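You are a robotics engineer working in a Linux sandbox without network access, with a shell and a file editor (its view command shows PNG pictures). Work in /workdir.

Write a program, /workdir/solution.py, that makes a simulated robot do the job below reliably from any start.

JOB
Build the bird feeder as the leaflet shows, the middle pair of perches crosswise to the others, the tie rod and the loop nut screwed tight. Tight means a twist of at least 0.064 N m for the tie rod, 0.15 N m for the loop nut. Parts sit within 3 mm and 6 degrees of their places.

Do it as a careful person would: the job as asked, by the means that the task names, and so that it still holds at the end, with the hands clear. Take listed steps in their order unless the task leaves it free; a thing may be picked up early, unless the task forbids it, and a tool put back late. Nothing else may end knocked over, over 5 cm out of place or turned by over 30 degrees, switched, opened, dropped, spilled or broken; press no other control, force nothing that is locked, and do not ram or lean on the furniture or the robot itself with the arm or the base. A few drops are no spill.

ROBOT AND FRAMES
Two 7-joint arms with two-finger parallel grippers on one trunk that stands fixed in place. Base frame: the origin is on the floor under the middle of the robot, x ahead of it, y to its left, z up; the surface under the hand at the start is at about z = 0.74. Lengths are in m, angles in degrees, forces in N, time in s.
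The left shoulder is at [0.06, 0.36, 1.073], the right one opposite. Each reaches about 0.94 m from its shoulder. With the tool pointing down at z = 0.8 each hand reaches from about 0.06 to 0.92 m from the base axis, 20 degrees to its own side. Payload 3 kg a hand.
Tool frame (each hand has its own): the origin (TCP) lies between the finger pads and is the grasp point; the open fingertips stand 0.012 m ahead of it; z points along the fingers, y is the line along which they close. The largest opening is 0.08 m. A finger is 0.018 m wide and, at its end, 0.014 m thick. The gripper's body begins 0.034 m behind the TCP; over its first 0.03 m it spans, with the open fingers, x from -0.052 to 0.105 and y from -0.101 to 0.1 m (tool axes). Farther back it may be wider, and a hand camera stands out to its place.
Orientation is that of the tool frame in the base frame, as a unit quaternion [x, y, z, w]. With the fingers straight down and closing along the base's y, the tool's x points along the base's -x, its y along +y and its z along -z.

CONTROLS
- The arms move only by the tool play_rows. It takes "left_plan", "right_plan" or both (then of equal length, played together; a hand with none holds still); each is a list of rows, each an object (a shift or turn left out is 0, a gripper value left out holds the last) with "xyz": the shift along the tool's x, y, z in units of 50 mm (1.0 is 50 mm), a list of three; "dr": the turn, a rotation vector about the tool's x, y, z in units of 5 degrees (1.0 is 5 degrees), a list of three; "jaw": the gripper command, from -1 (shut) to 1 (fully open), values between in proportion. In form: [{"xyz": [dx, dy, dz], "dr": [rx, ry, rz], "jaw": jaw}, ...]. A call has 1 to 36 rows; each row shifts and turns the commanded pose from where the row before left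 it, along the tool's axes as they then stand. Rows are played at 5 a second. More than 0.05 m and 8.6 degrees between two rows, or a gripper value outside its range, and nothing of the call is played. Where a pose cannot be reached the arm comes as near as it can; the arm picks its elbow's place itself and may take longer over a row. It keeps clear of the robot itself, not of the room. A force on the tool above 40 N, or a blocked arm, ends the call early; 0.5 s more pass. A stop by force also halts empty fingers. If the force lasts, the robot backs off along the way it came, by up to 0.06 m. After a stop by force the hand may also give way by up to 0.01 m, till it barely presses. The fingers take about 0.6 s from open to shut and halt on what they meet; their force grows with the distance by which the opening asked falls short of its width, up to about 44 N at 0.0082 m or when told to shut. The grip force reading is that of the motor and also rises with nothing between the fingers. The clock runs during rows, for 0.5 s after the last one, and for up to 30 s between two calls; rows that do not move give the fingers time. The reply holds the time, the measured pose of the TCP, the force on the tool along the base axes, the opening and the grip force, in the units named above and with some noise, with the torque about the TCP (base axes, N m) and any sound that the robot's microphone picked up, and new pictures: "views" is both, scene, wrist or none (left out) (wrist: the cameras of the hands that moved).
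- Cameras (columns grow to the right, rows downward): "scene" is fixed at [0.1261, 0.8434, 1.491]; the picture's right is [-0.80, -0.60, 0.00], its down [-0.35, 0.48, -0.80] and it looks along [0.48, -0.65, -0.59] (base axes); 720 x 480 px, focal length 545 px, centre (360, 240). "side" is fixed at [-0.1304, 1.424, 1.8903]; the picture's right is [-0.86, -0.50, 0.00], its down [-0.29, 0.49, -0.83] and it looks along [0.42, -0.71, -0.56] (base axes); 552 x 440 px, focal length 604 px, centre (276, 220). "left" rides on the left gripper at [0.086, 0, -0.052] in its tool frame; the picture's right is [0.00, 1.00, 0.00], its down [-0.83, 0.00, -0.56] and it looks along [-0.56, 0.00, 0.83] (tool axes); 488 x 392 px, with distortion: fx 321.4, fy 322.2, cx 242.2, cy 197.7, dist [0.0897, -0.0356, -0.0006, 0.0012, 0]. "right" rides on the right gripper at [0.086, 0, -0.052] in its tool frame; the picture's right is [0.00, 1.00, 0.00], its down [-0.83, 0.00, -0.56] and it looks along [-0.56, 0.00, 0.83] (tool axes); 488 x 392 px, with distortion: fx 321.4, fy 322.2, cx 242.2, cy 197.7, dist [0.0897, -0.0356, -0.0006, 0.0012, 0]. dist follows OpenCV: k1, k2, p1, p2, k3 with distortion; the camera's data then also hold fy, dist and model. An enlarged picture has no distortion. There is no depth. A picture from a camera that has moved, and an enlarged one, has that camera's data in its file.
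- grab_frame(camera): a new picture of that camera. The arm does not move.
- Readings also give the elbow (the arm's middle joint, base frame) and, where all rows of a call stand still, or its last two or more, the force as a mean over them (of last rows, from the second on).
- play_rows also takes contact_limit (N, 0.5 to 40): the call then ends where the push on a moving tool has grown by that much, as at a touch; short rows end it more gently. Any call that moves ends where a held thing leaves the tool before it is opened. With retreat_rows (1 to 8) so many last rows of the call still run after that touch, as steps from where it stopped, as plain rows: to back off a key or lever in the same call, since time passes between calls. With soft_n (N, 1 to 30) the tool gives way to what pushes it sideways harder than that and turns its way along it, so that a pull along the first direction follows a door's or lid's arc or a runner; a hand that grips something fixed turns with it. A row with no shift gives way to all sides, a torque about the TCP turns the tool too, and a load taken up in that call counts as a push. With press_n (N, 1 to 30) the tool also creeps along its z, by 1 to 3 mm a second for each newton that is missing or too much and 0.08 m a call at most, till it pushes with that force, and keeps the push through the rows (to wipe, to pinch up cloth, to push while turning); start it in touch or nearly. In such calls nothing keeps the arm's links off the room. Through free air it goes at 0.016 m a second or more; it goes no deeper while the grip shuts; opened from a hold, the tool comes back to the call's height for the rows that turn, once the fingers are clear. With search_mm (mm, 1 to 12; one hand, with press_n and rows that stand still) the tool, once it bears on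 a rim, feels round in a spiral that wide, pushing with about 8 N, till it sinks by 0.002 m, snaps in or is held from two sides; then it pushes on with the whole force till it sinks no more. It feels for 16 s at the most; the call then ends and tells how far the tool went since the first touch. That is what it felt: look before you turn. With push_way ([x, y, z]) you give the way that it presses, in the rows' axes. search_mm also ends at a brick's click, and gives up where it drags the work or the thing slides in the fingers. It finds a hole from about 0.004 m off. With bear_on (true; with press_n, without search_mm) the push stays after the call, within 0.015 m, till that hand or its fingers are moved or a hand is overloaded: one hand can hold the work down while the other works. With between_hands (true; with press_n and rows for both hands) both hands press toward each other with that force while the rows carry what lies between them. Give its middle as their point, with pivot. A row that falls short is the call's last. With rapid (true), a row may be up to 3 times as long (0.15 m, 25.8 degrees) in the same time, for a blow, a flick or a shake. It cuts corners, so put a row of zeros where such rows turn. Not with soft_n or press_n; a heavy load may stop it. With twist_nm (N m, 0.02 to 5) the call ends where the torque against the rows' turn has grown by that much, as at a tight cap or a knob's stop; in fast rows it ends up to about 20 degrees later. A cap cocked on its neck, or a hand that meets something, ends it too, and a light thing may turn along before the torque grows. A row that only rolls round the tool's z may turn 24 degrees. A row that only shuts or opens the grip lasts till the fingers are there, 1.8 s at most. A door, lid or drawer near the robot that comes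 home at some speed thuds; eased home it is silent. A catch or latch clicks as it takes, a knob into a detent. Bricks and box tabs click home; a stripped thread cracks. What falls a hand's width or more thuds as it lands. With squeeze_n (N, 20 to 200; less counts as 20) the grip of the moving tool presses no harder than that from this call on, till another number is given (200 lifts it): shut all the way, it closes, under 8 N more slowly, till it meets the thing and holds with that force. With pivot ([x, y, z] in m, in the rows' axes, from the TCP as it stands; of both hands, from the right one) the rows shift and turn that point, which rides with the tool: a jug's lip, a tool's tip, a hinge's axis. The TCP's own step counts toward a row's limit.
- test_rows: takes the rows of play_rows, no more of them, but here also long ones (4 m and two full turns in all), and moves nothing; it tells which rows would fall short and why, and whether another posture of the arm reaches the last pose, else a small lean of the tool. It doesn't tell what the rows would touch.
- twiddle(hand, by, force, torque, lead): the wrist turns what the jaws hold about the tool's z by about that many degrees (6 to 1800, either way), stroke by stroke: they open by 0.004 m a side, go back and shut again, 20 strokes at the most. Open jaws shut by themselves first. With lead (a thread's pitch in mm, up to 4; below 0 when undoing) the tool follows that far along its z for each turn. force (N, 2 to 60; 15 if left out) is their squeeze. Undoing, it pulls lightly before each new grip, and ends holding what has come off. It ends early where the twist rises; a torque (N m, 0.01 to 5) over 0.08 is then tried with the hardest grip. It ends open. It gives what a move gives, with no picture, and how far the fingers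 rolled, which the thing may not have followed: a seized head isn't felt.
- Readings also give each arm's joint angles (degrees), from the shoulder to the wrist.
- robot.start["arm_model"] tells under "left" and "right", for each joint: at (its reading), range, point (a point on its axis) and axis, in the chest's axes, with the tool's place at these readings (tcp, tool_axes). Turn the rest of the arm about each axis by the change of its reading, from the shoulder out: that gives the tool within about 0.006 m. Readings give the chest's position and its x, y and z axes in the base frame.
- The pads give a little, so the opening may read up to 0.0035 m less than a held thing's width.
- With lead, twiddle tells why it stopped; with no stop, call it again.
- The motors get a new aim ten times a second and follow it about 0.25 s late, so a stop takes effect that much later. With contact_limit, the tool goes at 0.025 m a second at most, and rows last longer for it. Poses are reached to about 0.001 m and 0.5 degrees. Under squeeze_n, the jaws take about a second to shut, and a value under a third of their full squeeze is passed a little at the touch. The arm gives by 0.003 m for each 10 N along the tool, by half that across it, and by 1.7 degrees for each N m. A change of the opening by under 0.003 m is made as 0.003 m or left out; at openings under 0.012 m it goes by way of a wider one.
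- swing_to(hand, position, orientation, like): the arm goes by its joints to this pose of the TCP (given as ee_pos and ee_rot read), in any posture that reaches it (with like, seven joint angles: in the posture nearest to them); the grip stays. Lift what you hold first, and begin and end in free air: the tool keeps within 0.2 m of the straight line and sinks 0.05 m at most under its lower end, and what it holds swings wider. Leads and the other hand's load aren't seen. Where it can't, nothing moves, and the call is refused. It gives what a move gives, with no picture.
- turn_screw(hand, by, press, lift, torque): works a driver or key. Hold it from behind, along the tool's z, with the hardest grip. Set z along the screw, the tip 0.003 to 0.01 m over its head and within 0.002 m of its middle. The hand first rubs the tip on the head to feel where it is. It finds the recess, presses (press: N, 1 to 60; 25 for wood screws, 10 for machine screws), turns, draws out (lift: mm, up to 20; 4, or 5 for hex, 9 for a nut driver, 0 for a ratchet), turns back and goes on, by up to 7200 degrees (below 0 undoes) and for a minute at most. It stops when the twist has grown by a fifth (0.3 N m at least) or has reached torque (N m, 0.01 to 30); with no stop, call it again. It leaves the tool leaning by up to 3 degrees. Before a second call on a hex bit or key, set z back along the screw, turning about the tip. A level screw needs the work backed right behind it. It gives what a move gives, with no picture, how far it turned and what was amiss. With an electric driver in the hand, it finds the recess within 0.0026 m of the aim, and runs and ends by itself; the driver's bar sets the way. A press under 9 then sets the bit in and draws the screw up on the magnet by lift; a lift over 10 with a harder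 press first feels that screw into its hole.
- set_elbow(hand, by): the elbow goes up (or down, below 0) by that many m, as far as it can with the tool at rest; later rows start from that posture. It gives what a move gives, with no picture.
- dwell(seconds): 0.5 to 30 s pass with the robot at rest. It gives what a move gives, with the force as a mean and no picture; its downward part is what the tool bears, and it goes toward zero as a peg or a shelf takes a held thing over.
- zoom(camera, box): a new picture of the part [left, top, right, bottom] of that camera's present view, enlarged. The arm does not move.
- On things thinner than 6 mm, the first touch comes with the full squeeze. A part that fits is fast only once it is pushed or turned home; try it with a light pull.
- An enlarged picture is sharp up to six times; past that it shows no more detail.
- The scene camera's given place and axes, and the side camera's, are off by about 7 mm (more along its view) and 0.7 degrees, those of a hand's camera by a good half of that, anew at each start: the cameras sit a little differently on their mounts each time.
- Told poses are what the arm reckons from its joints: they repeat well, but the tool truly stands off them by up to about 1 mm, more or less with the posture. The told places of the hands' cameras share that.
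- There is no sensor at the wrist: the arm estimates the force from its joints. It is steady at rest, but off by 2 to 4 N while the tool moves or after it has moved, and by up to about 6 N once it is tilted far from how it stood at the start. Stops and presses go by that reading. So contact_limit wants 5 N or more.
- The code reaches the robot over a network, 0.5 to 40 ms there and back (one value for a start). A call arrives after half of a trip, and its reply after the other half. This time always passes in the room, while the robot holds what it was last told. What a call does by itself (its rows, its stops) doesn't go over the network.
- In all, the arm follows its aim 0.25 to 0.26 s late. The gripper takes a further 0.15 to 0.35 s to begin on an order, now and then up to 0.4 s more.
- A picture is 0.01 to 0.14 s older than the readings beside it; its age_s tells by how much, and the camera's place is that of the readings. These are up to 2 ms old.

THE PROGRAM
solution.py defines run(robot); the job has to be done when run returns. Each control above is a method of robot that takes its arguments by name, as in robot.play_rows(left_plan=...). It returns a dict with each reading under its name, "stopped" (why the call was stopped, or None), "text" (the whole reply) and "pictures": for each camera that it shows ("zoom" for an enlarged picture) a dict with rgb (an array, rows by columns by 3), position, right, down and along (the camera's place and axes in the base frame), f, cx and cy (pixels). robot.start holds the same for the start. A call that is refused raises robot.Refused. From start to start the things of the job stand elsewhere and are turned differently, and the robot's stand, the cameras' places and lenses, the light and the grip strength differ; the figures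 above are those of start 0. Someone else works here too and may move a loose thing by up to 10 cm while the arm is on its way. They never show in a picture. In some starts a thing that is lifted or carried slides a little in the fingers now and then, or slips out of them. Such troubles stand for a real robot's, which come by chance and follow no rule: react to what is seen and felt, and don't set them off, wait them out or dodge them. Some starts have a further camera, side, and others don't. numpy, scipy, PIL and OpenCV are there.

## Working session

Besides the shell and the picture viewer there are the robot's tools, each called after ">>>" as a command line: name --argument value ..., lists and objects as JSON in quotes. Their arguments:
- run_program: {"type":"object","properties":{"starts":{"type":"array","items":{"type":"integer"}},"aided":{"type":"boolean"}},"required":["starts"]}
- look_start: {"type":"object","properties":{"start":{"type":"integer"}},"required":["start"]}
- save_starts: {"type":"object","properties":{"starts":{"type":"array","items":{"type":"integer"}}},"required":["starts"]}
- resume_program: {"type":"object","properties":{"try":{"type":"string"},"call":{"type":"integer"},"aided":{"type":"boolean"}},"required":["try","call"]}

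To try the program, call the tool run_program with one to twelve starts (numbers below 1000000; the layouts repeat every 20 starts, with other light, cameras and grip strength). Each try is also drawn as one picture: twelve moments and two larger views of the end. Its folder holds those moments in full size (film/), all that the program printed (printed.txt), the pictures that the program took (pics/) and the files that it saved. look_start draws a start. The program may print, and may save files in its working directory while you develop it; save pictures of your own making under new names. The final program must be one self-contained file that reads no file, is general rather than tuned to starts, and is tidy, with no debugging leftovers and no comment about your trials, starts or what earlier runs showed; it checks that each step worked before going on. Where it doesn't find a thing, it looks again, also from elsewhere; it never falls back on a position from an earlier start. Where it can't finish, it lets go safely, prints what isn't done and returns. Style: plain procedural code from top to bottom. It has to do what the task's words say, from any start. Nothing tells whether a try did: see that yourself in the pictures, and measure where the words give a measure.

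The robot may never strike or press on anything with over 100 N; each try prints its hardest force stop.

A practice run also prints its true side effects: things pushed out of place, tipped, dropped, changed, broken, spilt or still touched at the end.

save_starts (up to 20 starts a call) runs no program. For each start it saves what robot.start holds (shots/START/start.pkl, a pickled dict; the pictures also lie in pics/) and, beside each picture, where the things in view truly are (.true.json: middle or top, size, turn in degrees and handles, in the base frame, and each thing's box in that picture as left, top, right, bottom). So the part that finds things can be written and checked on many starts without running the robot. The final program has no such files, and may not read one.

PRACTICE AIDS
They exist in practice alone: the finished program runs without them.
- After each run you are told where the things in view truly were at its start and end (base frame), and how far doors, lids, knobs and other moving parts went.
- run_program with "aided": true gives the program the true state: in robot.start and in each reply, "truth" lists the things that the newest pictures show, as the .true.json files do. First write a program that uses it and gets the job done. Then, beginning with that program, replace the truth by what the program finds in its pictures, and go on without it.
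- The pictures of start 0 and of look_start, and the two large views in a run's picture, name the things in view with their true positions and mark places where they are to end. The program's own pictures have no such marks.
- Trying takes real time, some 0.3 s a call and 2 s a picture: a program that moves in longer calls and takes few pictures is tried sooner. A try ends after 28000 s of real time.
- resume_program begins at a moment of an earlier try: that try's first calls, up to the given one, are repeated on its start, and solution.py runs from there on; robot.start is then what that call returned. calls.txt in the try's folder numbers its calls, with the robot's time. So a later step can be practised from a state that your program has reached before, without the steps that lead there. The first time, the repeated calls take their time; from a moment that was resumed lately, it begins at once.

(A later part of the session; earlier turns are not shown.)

```bash
cd /workdir && cat src/70_handle.py
```

```text
# ---------------------------------------------------------------- taking parts, putting them down, handing them over

def approach(place, grip):
    """The tool's poses on the way to a grip, from where it takes a last look."""
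    end = place @ grip["pose"]
    return [shift(z=0.055) @ end @ shift(z=-0.03), shift(z=0.04) @ end, shift(z=0.02) @ end, end]


def find_ways(hand, kind, places, grips, tree, path_to=approach, margin=0.003):
    """The ways in which a hand can have a part at one of some places in one of some grips, the easiest first."""
    ways = []
    for opening in sorted({grip["opening"] for grip in grips}):
        options = [{"hand": hand, "grip": grip, "number": number, "place": place @ symmetry}
                   for grip in grips if grip["opening"] == opening
                   for number, place in enumerate(places) for symmetry in SYMMETRIES[kind]]
        paths = [path_to(option["place"], option["grip"]) for option in options]
        for cost, k, first in workable(hand, paths, hand_boxes(opening), tree, margin) if paths else ():
            ways.append({**options[k], "cost": cost, "posture": first})
    return sorted(ways, key=cost_of)


def cost_of(way):
    return way["cost"]


def best_of_each_grip(ways):
    return list({id(way["grip"]): way for way in ways[::-1]}.values())


def ways_to_take(thing, hand, grips):
    """The ways to take a part where it lies; those like one that has failed there count as harder."""
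    ways = find_ways(hand, thing["kind"], [thing["pose"]], grips, surroundings(), margin=0.002)
    for way in ways:
        apart = [difference(way["place"] @ way["grip"]["pose"], place) for name, place in STATE["troubles"] if name == hand]
        way["cost"] += sum(distance < 0.015 and angle < 20 for distance, angle in apart)
    return sorted(ways, key=cost_of)


def present_grip(thing):
    return {**thing["grip"], "pose": inverse(thing["hold"])}


def sharpen(robot, hand, thing):
    """Measures a loose part from where the hand is about to take it; it may turn out to lie another way."""
    view = photograph(robot, hand, corners_of([thing]))
    views, seen, fits = thing.get("views", []) + [view], thing["pose"], []
    tries = [(seen, (4, 4, 1.2, 1, 1, 4), 0.0), (seen, (6, 6, 6, 7, 7, 7), 0.06)]
    tries += [(rival, (5, 5, 3, 3, 3, 7), 0.08) for rival in thing.pop("rivals", [])]
    for guess, spread, doubt in [(seen, (2, 2, 0.3, 1, 1, 0.01), 0.0)] if thing.get("standing") else tries:
        thing["pose"] = guess
        frame = guess if thing.get("standing") else shift(*middle_of(thing["kind"], guess))
        motion, share = measure(views, [thing], frame, spread, 10)
        fits.append((share - doubt, motion @ guess))
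        if max(fit[0] for fit in fits) > 0.7:
            break
    share, thing["pose"] = max(fits, key=lambda fit: fit[0])
    if min(share, measure([view], [thing], thing["pose"], [0.01] * 6, 0)[1]) < SEEN:
        STATE["misleading"] += thing.get("views", [])
        raise Hitch(f"the {thing['kind']} isn't where it was seen")
    thing["views"] = views[:2]


def measure_hold(views, thing):
    """Finds how a part sits in the fingers, which it may have slid in."""
    frame = tool_pose(thing["hand"])
    thing["pose"] = frame @ thing["first hold"]
    swing = np.degrees(0.003 / SHAPES[thing["kind"]]["radius"])
    motion, share = measure(views, [thing], frame, (1.5, 0.5, 1.5, 0.5, min(swing, 3), 0.7), 4)
    if share < 0.6 or difference(motion @ frame, frame)[0] > 0.003:
        wide = measure(views, [thing], frame, (5, 1, 5, 2, min(4 * swing, 10), 3), 14)
        if wide[1] > share + 0.05:
            motion, share = wide
            thing["first hold"] = inverse(frame) @ motion @ thing["pose"]
    if share >= SEEN:
        thing["hold"] = inverse(frame) @ motion @ thing["pose"]
    thing["pose"] = frame @ thing["hold"]
    if share < SEEN:
        raise Hitch(f"the {thing['kind']} doesn't sit in the fingers as it should")


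def grasp(robot, hand, thing, grip):
    shut(robot, hand, 36)
    if not -0.005 < gap(hand) - grip["width"] < 0.003 or gap(hand) < 0.0015:
        set_opening(robot, hand, grip["opening"])
        raise Hitch(f"the fingers have missed the {thing['kind']}")
    thing.update(hand=hand, grip=grip, width=gap(hand), standing=False, views=[])
    thing["hold"] = thing["first hold"] = inverse(grip["pose"])
    note(STATE["now"])


def release(robot, hand):
    thing = held_by(hand)
    thing["hand"] = None
    set_opening(robot, hand, thing["grip"]["opening"])


def way_out(robot, hand):
    """Takes a hand back along the way by which it came in among the things."""
    while STATE.get(("way out", hand)):
        glide(robot, hand, STATE["way out", hand].pop(0), 0.008)


def reach_for(robot, thing, way):
    """Brings the open fingers round a part; gives False if a last look calls for another way."""
    hand, grip = way["hand"], way["grip"]
    thing["pose"] = way["place"]
    STATE["troubles"].append((hand, way["place"] @ grip["pose"]))
    set_opening(robot, hand, grip["opening"])
    travel(robot, hand, way["posture"])
    sharpen(robot, hand, thing)
    path = approach(thing["pose"], grip)
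    distance, angle = difference(path[0], tool_pose(hand))
    if distance > 0.02 or angle > 12 or hand_room(np.array(path), hand_boxes(grip["opening"]), surroundings()).min() < 0.0005:
        return False
    STATE["way out", hand] = [path[1], path[0]]
    if not (glide(robot, hand, path[1], 0.012) and feel_to(robot, hand, path[-1])):
        raise Hitch(f"the hand can't get to the {thing['kind']}")
    settle(robot, hand, path[-1], 0.0007)
    return True


def take(robot, thing, way):
    """Picks a part up, and off the tie rod if it is on that; gives False if a last look calls for another way."""
    if not reach_for(robot, thing, way):
        return False
    hand = way["hand"]
    grasp(robot, hand, thing, way["grip"])
    STATE["troubles"].pop()
    rise = TABLE + ROD_TOP + 0.025 - thing["pose"][2, 3] if thing.pop("on rod", False) else 0.08
    STATE["way out", hand] = [shift(z=rise) @ tool_pose(hand)]
    way_out(robot, hand)
    return True


def free_places(thing, near, rests):
    """Poses in which a part could lie on open spots of the table, near a point."""
    kind = thing["kind"]
    grid = np.stack(np.meshgrid(np.arange(0.28, 0.8, 0.02), np.arange(-0.6, 0.6, 0.02)), -1).reshape(-1, 2)
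    room = cKDTree(surroundings(thing).data[:, :2]).query(grid)[0] - SHAPES[kind]["radius"]
    merit = np.minimum(room, 0.08) - 0.25 * np.linalg.norm(grid - near[:2], axis=1)
    merit[(room < 0.02) | (STATE["area"].find_simplex(grid) < 0)] = -np.inf
    places = []
    while np.isfinite(merit.max()) and len(places) < 48 * len(rests):
        spot = grid[merit.argmax()]
        merit[np.linalg.norm(grid - spot, axis=1) < 0.07] = -np.inf
        places += [shift(*spot) @ turned @ shift(*-middle_of(kind, rest)[:2]) @ rest
                   for turned in quarters(8) for rest in rests]
    return places


def put_down(robot, hand, places=()):
    """Lays the held part on the table: at one of some places if it can, else anywhere, best the right way up."""
    thing = held_by(hand)
    kind, near = thing["kind"], tool_pose(hand)[:3, 3]
    try:
        measure_hold([photograph(robot, hand, corners_of([thing]))], thing)
    except Hitch as hitch:
        print("Going by the last look:", hitch)
    ways = []
    for choice in (places, *(free_places(thing, near, [rest]) for rest in RESTS[kind])):
        ways = ways or find_ways(hand, kind, choice, [present_grip(thing)], surroundings(), margin=0.001)
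    if not ways:
        raise Hitch(f"there is no way to put the {kind} down")
    travel(robot, hand, ways[0]["posture"])
    path = approach(ways[0]["place"], ways[0]["grip"])
    STATE["way out", hand] = [path[1], path[0]]
    glide(robot, hand, path[2], 0.01)
    feel_to(robot, hand, shift(z=0.001) @ path[-1], 0.003)
    release(robot, hand)
    thing["score"] = 0.5
    way_out(robot, hand)


def plan_relay(thing, takes, fitters):
    """A way to take a part, and places to lay it on from which a hand can take it to build it in."""
    kind, tree = thing["kind"], surroundings(thing)
    places = free_places(thing, np.array([0.45, 0.0]), RESTS[kind][:1])
    goals = sorted((way for hand, grips in fitters.items() for way in find_ways(hand, kind, places, grips, tree)),
                   key=cost_of)[:10]
    plans = []
    for first in takes[:14]:
        puts = find_ways(first["hand"], kind, [goal["place"] for goal in goals], [first["grip"]], tree)
        if puts:
            plans.append((first["cost"] + puts[0]["cost"], first, [goals[put["number"]]["place"] for put in puts[:3]]))
    return min(plans, key=lambda plan: plan[0])[1:] if plans else None


def backed(place):
    """The tool's poses on its way straight in to a pose."""
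    return [place @ shift(z=-back) for back in (0.06, 0.03, 0.0)]


def plan_meeting(kind, giver, given, grips):
    """Where two hands can meet so that the other one gets a part in one of some grips: a cost and their ways."""
    taker, tree = other(giver), surroundings()
    crowd = cKDTree(np.concatenate([apply(given["pose"], box_points(hand_boxes(opening)))
                                    for opening in (given["width"], given["opening"])] + [SHAPES[kind]["cloud"]]))
    pairs = [(grip, symmetry) for grip in grips for symmetry in SYMMETRIES[kind][::1 + len(SYMMETRIES[kind]) // 9]]
    rooms = [hand_room(np.array(backed(symmetry @ grip["pose"])), hand_boxes(grip["opening"]), crowd, -1.0).min()
             for grip, symmetry in pairs]
    options = []
    for k in np.argsort(rooms)[::-1][:4]:
        grip, symmetry = pairs[k]
        first, second = -given["pose"][:3, 2], -(symmetry @ grip["pose"])[:3, 2]
        apart = unit(first - second) * (1 if giver == "left" else -1)
        both = unit(first + second + 0.02 * np.cross(apart, (0.3, 0.5, 0.8)))
        middle = (given["pose"][:3, 3] + (symmetry @ grip["pose"])[:3, 3]) / 2
        frame = pose(middle, np.column_stack([np.cross(apart, both), apart, both]))
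        options += [(grip, symmetry, shift(*spot) @ turn("y", roll) @ inverse(frame), 0.004 / rooms[k] + 3 * (spot[2] - TABLE))
                    for spot in MEETING_SPOTS for roll in (0, -45, -90) if rooms[k] > 0.003]
    if not options:
        return None
    boxes = hand_boxes(given["opening"])
    gives = workable(giver, [backed(place @ given["pose"])[::-1] for _, _, place, _ in options],
                     boxes + [part_box(kind, inverse(given["pose"]))], tree, 0.02)
    plans = []
    for cost, number, first in gives[:12]:
        grip, symmetry, place, extra = options[number]
        ways = workable(taker, [backed(place @ symmetry @ grip["pose"])], hand_boxes(grip["opening"]), tree, 0.02)
        if ways and arm_room(taker, ways[0][2][None], cKDTree(arm_cloud(giver, first, given["opening"])))[0] > 0.015:
            plans.append({"cost": cost + ways[0][0] + extra, "postures": (first, ways[0][2]), "grip": grip,
                          "symmetry": symmetry})
    return min(plans, key=cost_of, default=None)


MEETING_SPOTS = [(x, y, TABLE + z) for x, z in ((0.42, 0.17), (0.58, 0.17), (0.4, 0.32), (0.56, 0.42))
                 for y in (-0.2, 0.0, 0.2)]


def plan_handover(thing, takes, fitters):
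    """A way to take a part from which the other hand can take it over to build it in."""
    plans = []
    for first in takes:
        meeting = plan_meeting(thing["kind"], first["hand"], first["grip"], fitters.get(other(first["hand"]), []))
        if meeting:
            plans.append((first["cost"] + meeting["cost"], first))
        if len(plans) == 4:
            break
    return min(plans, key=lambda plan: plan[0])[1] if plans else None


def hand_over(robot, giver, grips):
    thing, taker = held_by(giver), other(giver)
    measure_hold([photograph(robot, giver, corners_of([thing]))], thing)
    meeting = plan_meeting(thing["kind"], giver, present_grip(thing), grips)
    if meeting is None:
        raise Hitch(f"the hands can't meet to pass the {thing['kind']}")
    grip, given = meeting["grip"], thing["grip"]
    set_opening(robot, taker, grip["opening"])
    travel(robot, giver, meeting["postures"][0])
    swing_there(robot, taker, meeting["postures"][1])
    views = [photograph(robot, hand, corners_of([thing])) for hand in (giver, taker)]
    views[1]["screens"] = np.concatenate([views[1]["screens"], views[0]["screens"]])
    measure_hold(views[:1], thing)
    motion, share = measure(views[1:], [thing], shift(*middle_of(thing["kind"], thing["pose"])), (2, 2, 2, 1.5, 1.5, 1.5), 6)
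    if share < SEEN:
        raise Hitch(f"the {taker} hand doesn't see the {thing['kind']} that it is to take")
    path = backed(motion @ thing["pose"] @ meeting["symmetry"] @ grip["pose"])
    STATE["way out", taker] = path[:1]
    if not (glide(robot, taker, path[1], 0.01) and feel_to(robot, taker, path[2])):
        raise Hitch(f"the {taker} hand can't get to the {thing['kind']}")
    settle(robot, taker, path[2], 0.0005)
    grasp(robot, taker, thing, grip)
    STATE["way out", taker], STATE["way out", giver] = [], backed(tool_pose(giver))[:1]
    set_opening(robot, giver, given["opening"])
    way_out(robot, giver)
    park(robot, giver)
```

```bash
cd /workdir && cat src/80_build.py
```

```text
# ---------------------------------------------------------------- building the feeder

def step(kind, support, *places):
    """A step of the leaflet: a part, the kind of part that it goes on, and its possible places on that."""
    return {"kind": kind, "support": support, "places": places}


PERCH = step("perch", "block", *(half @ shift(38 * MM, 0, 12 * MM) for half in quarters(2)))
TIER = [PERCH, PERCH, step("tube", "block", shift(z=33 * MM))]
CROSSWISE = step("block", "tube", shift(z=45 * MM) @ turn("z", 90))
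LEAFLET = [step("rod", "dish", shift(z=ROD_FOOT)), step("cone", "dish", shift(z=20 * MM)),
           step("block", "dish", *(shift(z=15 * MM) @ quarter for quarter in quarters(4)[:2])), *TIER,
           CROSSWISE, *TIER, CROSSWISE, *TIER,
           step("roof", "tube", shift(z=45 * MM)), step("nut", "roof", shift(z=40 * MM))]
# How far over its seat a part first meets what it goes on.
ENTRIES = {"cone": 0.0, "block": 5 * MM, "perch": 11 * MM, "tube": 5 * MM, "roof": 5 * MM, **THREADS}
ATTEMPTS = 7
ROLL = 300          # degrees of the wrist's range that a stroke takes
LEAN = 3 * MM       # how far the hand is sent past a part that it leans on; the arm's give makes 10 N of that


def last_built(kind):
    return max((thing for thing in built_things() if thing["kind"] == kind), key=lambda thing: thing["pose"][2, 3])


def open_places(step):
    """The step's places, on its support, that no part has taken yet."""
    taken = [thing["pose"][:3, 3] for thing in built_things() if thing["kind"] == step["kind"]]
    return [place for place in step["places"]
            if all(np.linalg.norm((last_built(step["support"])["pose"] @ place)[:3, 3] - point) > 0.02 for point in taken)]


def upright(place):
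    return shift(*place[:3, 3]) @ turn("z", heading(place))


def seat_of(step, place):
    return upright(last_built(step["support"])["pose"]) @ place


def rise_for(kind, place):
    """How far over its seat a part is brought first: clear of its socket, or of the tie rod's top."""
    return 0.05 if kind in ("rod", "perch") else TABLE + ROD_TOP + 0.025 - place[2, 3]


def ways_to_fit(step, hand, grips, margin=0.002):
    def path_to(place, grip):
        path = approach(place, grip)
        return [shift(z=share * rise_for(step["kind"], place)) @ path[-1] for share in (1, 0.6)] + path

    places = open_places(step)
    ways = find_ways(hand, step["kind"], [seat_of(step, place) for place in places], grips, surroundings(), path_to, margin)
    return [{**way, "seat": inverse(seat_of(step, np.eye(4))) @ way["place"], "label": places[way["number"]]} for way in ways]


def spin(degrees):
    """A clockwise turn about the feeder's axis."""
    middle = last_built("dish")["pose"][:3, 3]
    return shift(*middle) @ turn("z", -degrees) @ shift(*-middle)


def fitting_options(step, hand):
    """For each grip the easiest way to fit a part, and the angle that the feeder has to be turned by first."""
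    ways, grips = [], FITTING[step["kind"]]
    for angle in {"rod": (0,), "perch": range(0, 181, 30)}.get(step["kind"], (0, 45)):
        move_things(built_things(), spin(angle))
        ways += [{**way, "angle": angle, "cost": way["cost"] + 1.5 * (angle > 0)} for way in ways_to_fit(step, hand, grips)]
        move_things(built_things(), spin(-angle))
        grips = [grip for grip in grips if not any(way["grip"] is grip and way["cost"] < 1.8 for way in ways)]
    return best_of_each_grip(sorted(ways, key=cost_of))


def fit_feeder(view, guess, degrees):
    """The dish's pose near a guess, turned by up to some degrees, in which a view shows the feeder, and the share."""
    feeder, dish, fits = built_things(), last_built("dish")["pose"], []
    for yaw in sorted(range(-(degrees // 8) * 8, degrees + 1, 8), key=abs):
        start = guess @ turn("z", yaw)
        move_things(feeder, start @ inverse(dish))
        motion, share = measure([view], feeder, start, (5, 5, 0.5, 0.1, 0.1, 3), 10)
        move_things(feeder, dish @ inverse(start))
        fits.append((level(motion @ start), share - 0.0003 * abs(yaw)))
    return max(fits, key=lambda fit: fit[1])


def move_feeder(place, share):
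    if share < SEEN:
        raise Hitch("the feeder isn't where it was seen")
    move_things(built_things(), place @ inverse(last_built("dish")["pose"]))


def sight_feeder(robot, hand, degrees):
    view = photograph(robot, hand, corners_of(built_things()))
    move_feeder(*fit_feeder(view, last_built("dish")["pose"], degrees))


def locate_feeder(robot):
    """Finds where the feeder stands, in case it was moved; gives two views of it."""
    views = []
    top = corners_of([thing for thing in built_things() if thing["kind"] != "rod"])[:, 2].max()
    for degrees in (48, 0):
        dish = last_built("dish")["pose"]
        point = np.append(dish[:2, 3], top - 0.02)
        hand = look_at(robot, free_hands(point), point, (0.3, 0.38), (0, 15), away_from=views)
        view = photograph(robot, hand)
        fits = [fit_feeder(view, dish, degrees)]
        if fits[0][1] < 0.55:
            unknown = covered(view, [thing for thing in loose_things() if COLOURS[thing["kind"]] != "green"])
            reach = int(0.13 * view["f"] / project(view, point)[1])
            fits.append(fit_feeder(view, match_outline(view, "dish", dish, unknown, reach)[1], 96))
        move_feeder(*max(fits, key=lambda fit: fit[1]))
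        views.append(view)
    return views


def rolling(degrees, pace=24):
    """Rows that turn the tool about its z by pace degrees each; above 0 is the way that tightens."""
    count = int(abs(degrees) / pace) + 1
    return [{"dr": [0, 0, float(degrees) / count / 5]}] * count


def advancing(distance):
    return [{"xyz": [0, 0, float(distance) / 0.05]}]


def room_to_roll(hand, joints=None):
    """How many degrees the wrist can still turn the way that tightens."""
    joints = posture(hand) if joints is None else joints
    tools, axes, _ = chain(hand, joints[None])
    low, high = STATE["arm", hand]["limits"][6]
    return np.degrees(high - joints[6] if axes[0, 6] @ tools[0, :3, 2] > 0 else joints[6] - low)


def with_most_roll(ways):
    """Of the easy ways, the one that leaves the wrist most room to turn."""
    return min(ways, key=lambda way: 0.3 * way["cost"] - room_to_roll(way["hand"], way["posture"]) / 100)


def turn_feeder(robot, degrees):
    """Turns the feeder on the table by its tie rod, the way that tightens the rod."""
    rod, grip = last_built("rod"), FITTING["rod"][0]
    ways = [way for hand in free_hands(rod["pose"][:3, 3]) for way in ways_to_take(rod, hand, [grip])]
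    if not ways:
        raise Hitch("no hand reaches the tie rod's top")
    hand = min(ways, key=cost_of)["hand"]
    set_opening(robot, hand, grip["opening"])
    travel(robot, hand, min(ways, key=cost_of)["posture"])
    play(robot, hand, rolling(min(0, room_to_roll(hand) - degrees - 10)))
    sight_feeder(robot, hand, 4)
    path = approach(shift(*rod["pose"][:3, 3]) @ turn("z", heading(tool_pose(hand)) - heading(grip["pose"])), grip)
    STATE["way out", hand] = [path[1], path[0]]
    if not (glide(robot, hand, path[1], 0.012) and feel_to(robot, hand, path[-1])):
        raise Hitch("the hand can't get to the tie rod")
    settle(robot, hand, path[-1], 0.0004)
    shut(robot, hand, 200)
    play(robot, hand, rolling(degrees, 10))
    set_opening(robot, hand, grip["opening"])
    move_things(built_things(), spin(degrees))
    STATE["way out", hand] = [shift(z=0.075) @ tool_pose(hand)]
    way_out(robot, hand)
    sight_feeder(robot, hand, 24)


def fetch(robot, step):
    """Gets a part for a step into a hand that can fit it; gives that hand."""
    kind, fits = step["kind"], None
    for _ in range(12):
        fits = fits or {hand: fitting_options(step, hand) for hand in HANDS}
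        fitters = {hand: [way["grip"] for way in ways] for hand, ways in fits.items() if ways}
        if not fitters:
            raise Hitch(f"no hand reaches the place of the {kind}")
        things, plans = find(robot, kind), []
        things = [thing for thing in things if thing.get("misplaced")] or things
        for thing in things:
            doubt = 0 if thing.get("views") else 1.5 - thing["score"]
            plans += [(way["cost"] + fit["cost"] + doubt, thing, way, fit) for hand in fitters for fit in fits[hand]
                      for way in ways_to_take(thing, hand, [fit["grip"]])[:1]]
        _, thing, way, fit = min(plans, key=lambda plan: plan[0], default=(0, None, None, None))
        thing = thing or max(things, key=lambda thing: bool(thing.get("views")) + thing["score"])
        if not thing.get("views") and not thing.get("standing"):
            look_closely(robot, thing)
        elif way and fit["angle"]:
            turn_feeder(robot, fit["angle"])
            fits = None
        elif way:
            if take(robot, thing, way):
                return way["hand"]
        else:
            takes = best_of_each_grip(sorted((way for hand in HANDS for way in
                                              ways_to_take(thing, hand, FITTING[kind] + CARRYING[kind])), key=cost_of))
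            takes.sort(key=cost_of)
            if not takes:
                thing["score"], thing["views"] = 0.0, []
                raise Hitch(f"no hand can get at the {kind}")
            relay = plan_relay(thing, takes, fitters)
            first = relay[0] if relay else plan_handover(thing, takes, fitters)
            if take(robot, thing, first or takes[0]):
                if first and not relay:
                    hand_over(robot, first["hand"], fitters[other(first["hand"])])
                    return other(first["hand"])
                put_down(robot, thing["hand"], relay[1] if relay else ())
    raise Hitch(f"no {kind} can be had in a grip that fits")


def line_up(robot, thing, place, height, pace=0.008):
    """Brings a held part over a place."""
    glide(robot, thing["hand"], shift(z=height) @ place @ inverse(thing["hold"]), pace)


def descend(robot, thing, place, heights):
    """Lowers a held part through some heights (mm) over a place, steering its foot; tells if it met nothing."""
    hand = thing["hand"]
    for height in heights:
        error = place[:3, 3] + height * MM * UP - thing["pose"][:3, 3]
        if not feel_to(robot, hand, shift(*error) @ tool_pose(hand), 0.002, 8.0):
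            return False
    return True


def sight_rod_top(robot, thing):
    """Looks past the held part at the tie rod's top, and gives the place of that."""
    hand, rod = thing["hand"], last_built("rod")
    corners = corners_of([rod])
    top, choices = corners[corners[:, 2] > TABLE + ROD_TOP - 0.02], []
    for offset in [(0, 0, 0)] + [way[:3, 0] * size for way in quarters(8) for size in (0.02, 0.035, 0.05, 0.065, 0.08)]:
        view = view_from(hand, shift(*offset) @ tool_pose(hand))
        screens = np.concatenate([view["screens"], triangles_of([thing]) + offset])
        if inside(view, project(view, top)[0], 15).all() and not hidden(view, top, screens).any():
            slant = np.linalg.norm(unit(top.mean(0) - view["pose"][:3, 3])[:2])
            choices.append((np.linalg.norm(offset) + 0.2 * slant * (thing["kind"] not in ("block", "tube")), offset))
    glide(robot, hand, shift(*min(choices, key=lambda choice: choice[0], default=(0, (0, 0, 0)))[1]) @ tool_pose(hand), 0.012)
    view = photograph(robot, hand, np.concatenate([top, corners_of([thing])]))
    measure_hold([view], thing)
    tip = shift(*apply(rod["pose"], (0, 0, ROD_TOP - ROD_FOOT)))
    motion, share = measure([photograph(robot, hand, top)], [rod], tip, (3, 3, 0.4, 0.3, 0.3, 0.01), 8)
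    if share < SEEN:
        raise Hitch("the tie rod isn't where it was seen")
    return (motion @ tip)[:3, 3]


def sight_seat(robot, thing, step, seat):
    """Measures a held part and what it is to go on in one picture; gives the part's place."""
    support = last_built(step["support"])
    corners = corners_of([thing, support])
    views = [photograph(robot, thing["hand"], corners[np.linalg.norm(corners - thing["pose"][:3, 3], axis=1) < 0.09])]
    measure_hold(views + ([photograph(robot, thing["hand"])] if thing["kind"] == "rod" else []), thing)
    motion, share = measure(views, [support], support["pose"], (2, 2, 0.8, 0.3, 0.3, 2), 6)
    if share < SEEN:
        raise Hitch(f"the {support['kind']} isn't where it was seen")
    move_things(built_things(), upright(motion @ support["pose"]) @ inverse(support["pose"]))
    return seat_of(step, seat)


def thread_on(robot, thing, place):
    """Lowers a held part over the tie rod's top; the cone and the roof fit closely there."""
    kind, top = thing["kind"], place.copy()
    top[:2, 3] = sight_rod_top(robot, thing)[:2]
    top[2, 3] = TABLE + ROD_TOP - 5 * MM * (kind == "roof")
    line_up(robot, thing, top, 0.018)
    STATE["way out", thing["hand"]] = [shift(z=0.01) @ tool_pose(thing["hand"])]
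    if kind in ("cone", "roof"):
        for offset in [np.eye(4)] + [quarter @ shift(0.8 * MM) @ inverse(quarter) for quarter in quarters(4)]:
            if descend(robot, thing, offset @ top, (12, 7, 3, 0, -4, -9, -12, -14, -17, -22)):
                break
            line_up(robot, thing, top, 0.018)
        else:
            raise Hitch(f"the {kind} doesn't go over the tie rod")
    return top


def set_down(robot, thing, step, way):
    """Lines a held part up with what it goes on, lowers it into its seat and lets go."""
    hand, kind = thing["hand"], thing["kind"]
    place, entry = seat_of(step, way["seat"]), ENTRIES[kind] / MM
    if not feel_to(robot, hand, shift(z=(entry + 14) * MM) @ place @ inverse(thing["hold"]), 0.01, 12.0):
        raise Hitch(f"the {kind} has met something on its way down")
    for _ in range(3 * (kind not in ("cone", "roof"))):
        place = sight_seat(robot, thing, step, way["seat"])
        distance, angle = difference(shift(z=(entry + 14) * MM) @ place, thing["pose"])
        line_up(robot, thing, place, (entry + 12) * MM)
        if distance < 0.002 and angle < 2:
            break
    descend(robot, thing, place, (entry + 8, entry + 5, entry + 2.5, entry + 0.5, max(entry - 3, 1), 0))
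    if thing["pose"][2, 3] - place[2, 3] > 0.003:
        raise Hitch(f"the {kind} doesn't go into its seat")
    release(robot, hand)
    STATE["astray"] = True
    STATE["way out", hand] = approach(tool_pose(hand), {"pose": np.eye(4)})[1::-1]
    way_out(robot, hand)
    thing["pose"] = seat_of(step, way["label"])


def is_seated(views, thing, step):
    """Measures a part at its place, and what it stands on; tells whether it sits as it should."""
    kind, support = thing["kind"], last_built(step["support"])
    motion, share = measure(views, [support], support["pose"], (1, 1, 1, 2, 2, 1), 4)
    if share > 0.45 and difference(motion @ support["pose"], support["pose"])[1] > 3.5:
        raise Hitch(f"the {support['kind']} under the {kind} sits askew")
    motion, share = measure(views, [thing], thing["pose"], (1.5, 1.5, 3, 3, 3, 0.01 if kind in ("rod", "cone") else 3), 7)
    move_things([thing], motion)
    errors = [difference(thing["pose"], seat_of(step, label) @ way) for label in open_places(step) for way in SYMMETRIES[kind]]
    if kind in ("rod", "cone", "nut"):
        errors = [(distance, lean_of(thing["pose"])) for distance, _ in errors]
    return share > SEEN and any(distance < 0.0025 and angle < (6.5 if kind == "perch" else 4) for distance, angle in errors)


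def stroke(robot, hand, degrees, pace, **options):
    """Turns a gripped part the way that tightens, leaning on it; tells whether a rising twist has stopped it."""
    play(robot, hand, advancing(LEAN + PITCH * degrees / 360))
    stopped = play(robot, hand, rolling(degrees, pace), **options)["stopped"]
    if not stopped:
        play(robot, hand, advancing(-LEAN))
    check_grip(hand)
    return bool(options and stopped)


def has_caught(robot, thing, step):
    """Lifts a part a little, and sees whether what it is screwed to comes along."""
    hand, support = thing["hand"], last_built(step["support"])
    play(robot, hand, advancing(-0.004) * 2)
    view = photograph(robot, hand, corners_of([support]))
    play(robot, hand, advancing(0.004) * 2)
    motion, share = measure([view], [support], support["pose"], (3, 3, 6, 1.5, 1.5, 5), 10)
    return share < SEEN or (motion @ support["pose"])[2, 3] - support["pose"][2, 3] > 0.003


def start_thread(robot, thing, step, way):
    """Sets a held part on the mouth of its thread, gives it its first turn and lets go."""
    hand, kind = thing["hand"], thing["kind"]
    place, entry = seat_of(step, way["seat"]), THREADS[kind] / MM
    for _ in range(4):
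        if kind == "nut":
            place[:2, 3] = thread_on(robot, thing, place)[:2, 3]
        else:
            line_up(robot, thing, place, (entry + 12) * MM)
            place = sight_seat(robot, thing, step, way["seat"])
        descend(robot, thing, place, entry + np.array([9, 6, 4, 2, 0.5, -1.5, -3.5, -5.5, -7.5, -10]))
        degrees = room_to_roll(hand)
        stroke(robot, hand, degrees, 12)
        if has_caught(robot, thing, step):
            thing["to turn"] = THREADS[kind] / PITCH * 360 - degrees
            release(robot, hand)
            STATE["way out", hand] = [shift(z=0.075) @ tool_pose(hand)]
            return
        play(robot, hand, advancing(-0.015) + rolling(-degrees))
    raise Hitch(f"the {kind}'s thread doesn't catch")


def screw_rod(robot, hand, rod):
    """Runs the tie rod down in long strokes, and tightens it; tells whether the twist showed it tight."""
    while rod["to turn"] > 1.5 * ROLL:
        play(robot, hand, rolling(room_to_roll(hand) - ROLL))
        grasp(robot, hand, rod, rod["grip"])
        stroke(robot, hand, ROLL, 20)
        release(robot, hand)
        rod["to turn"] -= ROLL
    reply = note(robot.twiddle(hand=hand, by=rod["to turn"] + 400, force=15, torque=0.1, lead=PITCH / MM))
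    rod["to turn"] = 0
    play(robot, hand, rolling(min(0, room_to_roll(hand) - 40)))
    grasp(robot, hand, rod, rod["grip"])
    stopped = stroke(robot, hand, 24, 3, twist_nm=0.18)
    release(robot, hand)
    return stopped or "torque asked" in reply["text"]


def screw_nut(robot, hand, nut):
    """Runs the loop nut down in half turns till the twist rises; tells whether it did."""
    tight = False
    while not tight and nut["to turn"] > -900:
        play(robot, hand, rolling(-180 * (room_to_roll(hand) < 140)))
        grasp(robot, hand, nut, nut["grip"])
        degrees = min(room_to_roll(hand), 200)
        tight = stroke(robot, hand, degrees, 12, twist_nm=0.25)
        release(robot, hand)
        nut["to turn"] -= degrees
    nut["to turn"] = 0
    return tight


def bring(robot, step):
    """Fetches a step's part, unless a hand has it, and brings it over its place; gives the part and its way."""
    kind = step["kind"]
    hand = next(filter(held_by, HANDS), None) or fetch(robot, step)
    thing = held_by(hand)
    measure_hold([photograph(robot, hand, corners_of([thing]))], thing)
    ways = ways_to_fit(step, hand, [present_grip(thing)], 0.0005)
    if not ways:
        put_down(robot, hand)
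        raise Hitch(f"the {kind} can't be fitted as it was held")
    way = with_most_roll(ways) if kind in THREADS else ways[0]
    travel(robot, hand, way["posture"])
    STATE["way out", hand] = [tool_pose(hand)]
    return thing, way


def screw_part(robot, step):
    """Starts a step's part in its thread, unless it stands there already, and screws it tight."""
    kind = step["kind"]
    thing = next((thing for thing in things_of(kind) if "to turn" in thing), None)
    if thing:
        ways = [way for hand in HANDS for way in ways_to_take(thing, hand, FITTING[kind])]
        if not ways or not reach_for(robot, thing, way := with_most_roll(ways)):
            raise Hitch(f"no hand gets at the {kind} to tighten it")
        thing["grip"] = way["grip"]
    else:
        thing, way = bring(robot, step)
        start_thread(robot, thing, step, way)
    tight = (screw_rod if kind == "rod" else screw_nut)(robot, way["hand"], thing)
    way_out(robot, way["hand"])
    sight_feeder(robot, way["hand"], 48)
    if not tight:
        raise Hitch(f"the {kind} doesn't get tight")
    seat = seat_of(step, step["places"][0])
    thing["pose"] = shift(*seat[:3, 3]) @ turn("z", heading(thing["pose"]))
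    if not is_seated([photograph(robot, way["hand"], corners_of([thing]))], thing, step):
        raise Hitch(f"the {kind} doesn't sit right")
    return thing


def set_part(robot, step):
    """Sets a step's part in its seat."""
    thing, way = bring(robot, step)
    if step["kind"] != "perch":
        thread_on(robot, thing, way["place"])
    set_down(robot, thing, step, way)
    if not is_seated([photograph(robot, way["hand"], corners_of([thing]))], thing, step):
        forget(thing)
        raise Hitch(f"the {step['kind']} doesn't sit right")
    return thing


# ---------------------------------------------------------------- putting things right after a hitch

def part_at_place(views, step):
    """The part that some views show in or near one of a step's open places, if they show one."""
    kind, best = step["kind"], {"score": 0.5}
    span = {"block": 180, "tube": 90, "roof": 90, "nut": 180}.get(kind, 1)
    for label in open_places(step)[:2 if kind == "perch" else 1]:
        for yaw in range(0, span, 15):
            for height in {0.0, ENTRIES[kind] / 2, ENTRIES[kind]}:
                thing = {"kind": kind, "pose": seat_of(step, label) @ shift(z=height) @ turn("z", yaw)}
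                spread = (1, 1, 2, 0.5, 0.5, 5) if kind in THREADS else (4, 4, 2, 5, 5, 6)
                motion, share = measure(views, [thing], thing["pose"], spread, 10)
                if share - height > best["score"]:
                    best = {"kind": kind, "pose": motion @ thing["pose"], "score": share - height, "views": views}
    return best if "pose" in best else None


def recover(robot, step):
    """Backs the hands out and looks at everything anew; gives the step's part if that turns out to be in place."""
    for hand in HANDS:
        if "to turn" in (held_by(hand) or ()):
            release(robot, hand)
        way_out(robot, hand)
    for thing in STATE["things"]:
        thing["views"] = []
    for thing in things_of(step["kind"]):
        if "to turn" in thing or thing.get("misplaced") and not thing.get("hand"):
            forget(thing)
            STATE["astray"] = True
    views = locate_feeder(robot)
    if not STATE["astray"]:
        return None
    thing = part_at_place(views, step)
    if thing is None:
        for view in views + sweep(robot):
            update_things(view)
    elif step["kind"] in THREADS:
        left = thing["pose"][2, 3] - seat_of(step, step["places"][0])[2, 3]
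        STATE["things"].append({**thing, "to turn": max(left / PITCH * 360, 0), "standing": True})
    else:
        STATE["things"].append(thing)
        if is_seated(views, thing, step):
            return thing
        thing.update({"misplaced": True, "on rod": step["kind"] != "perch"})
    STATE["astray"] = False
    return None


def carry_out(robot, step):
    """Does a step of the leaflet, trying again after each hitch."""
    for thing in STATE["things"]:
        thing["views"] = []
    for attempt in range(ATTEMPTS):
        try:
            thing = recover(robot, step) if attempt else None
            thing = thing or (screw_part if step["kind"] in THREADS else set_part)(robot, step)
        except Hitch as hitch:
            print(f"Fitting the {step['kind']}: {hitch}.")
        else:
            STATE["things"].append({"kind": thing["kind"], "pose": upright(thing["pose"]), "built": True})
            forget(thing)
            STATE["astray"] = False
            return
    raise Hitch(f"the {step['kind']} can't be fitted")


def let_go(robot):
    """Leaves the hands empty and clear."""
    for hand in HANDS:
        try:
            if "to turn" in (held_by(hand) or ()):
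                release(robot, hand)
            way_out(robot, hand)
            if held_by(hand):
                put_down(robot, hand)
            park(robot, hand)
        except Hitch as hitch:
            print(f"The {hand} hand stays where it is: {hitch}.")


def run(robot):
    begin(robot)
    steps = list(LEAFLET)
    try:
        survey(robot)
        while steps:
            carry_out(robot, steps[0])
            steps.pop(0)
        print("The feeder is built.")
    except Hitch as hitch:
        print(f"Stopped, as {hitch}. Not fitted: {', '.join(step['kind'] for step in steps)}.")
    let_go(robot)
```

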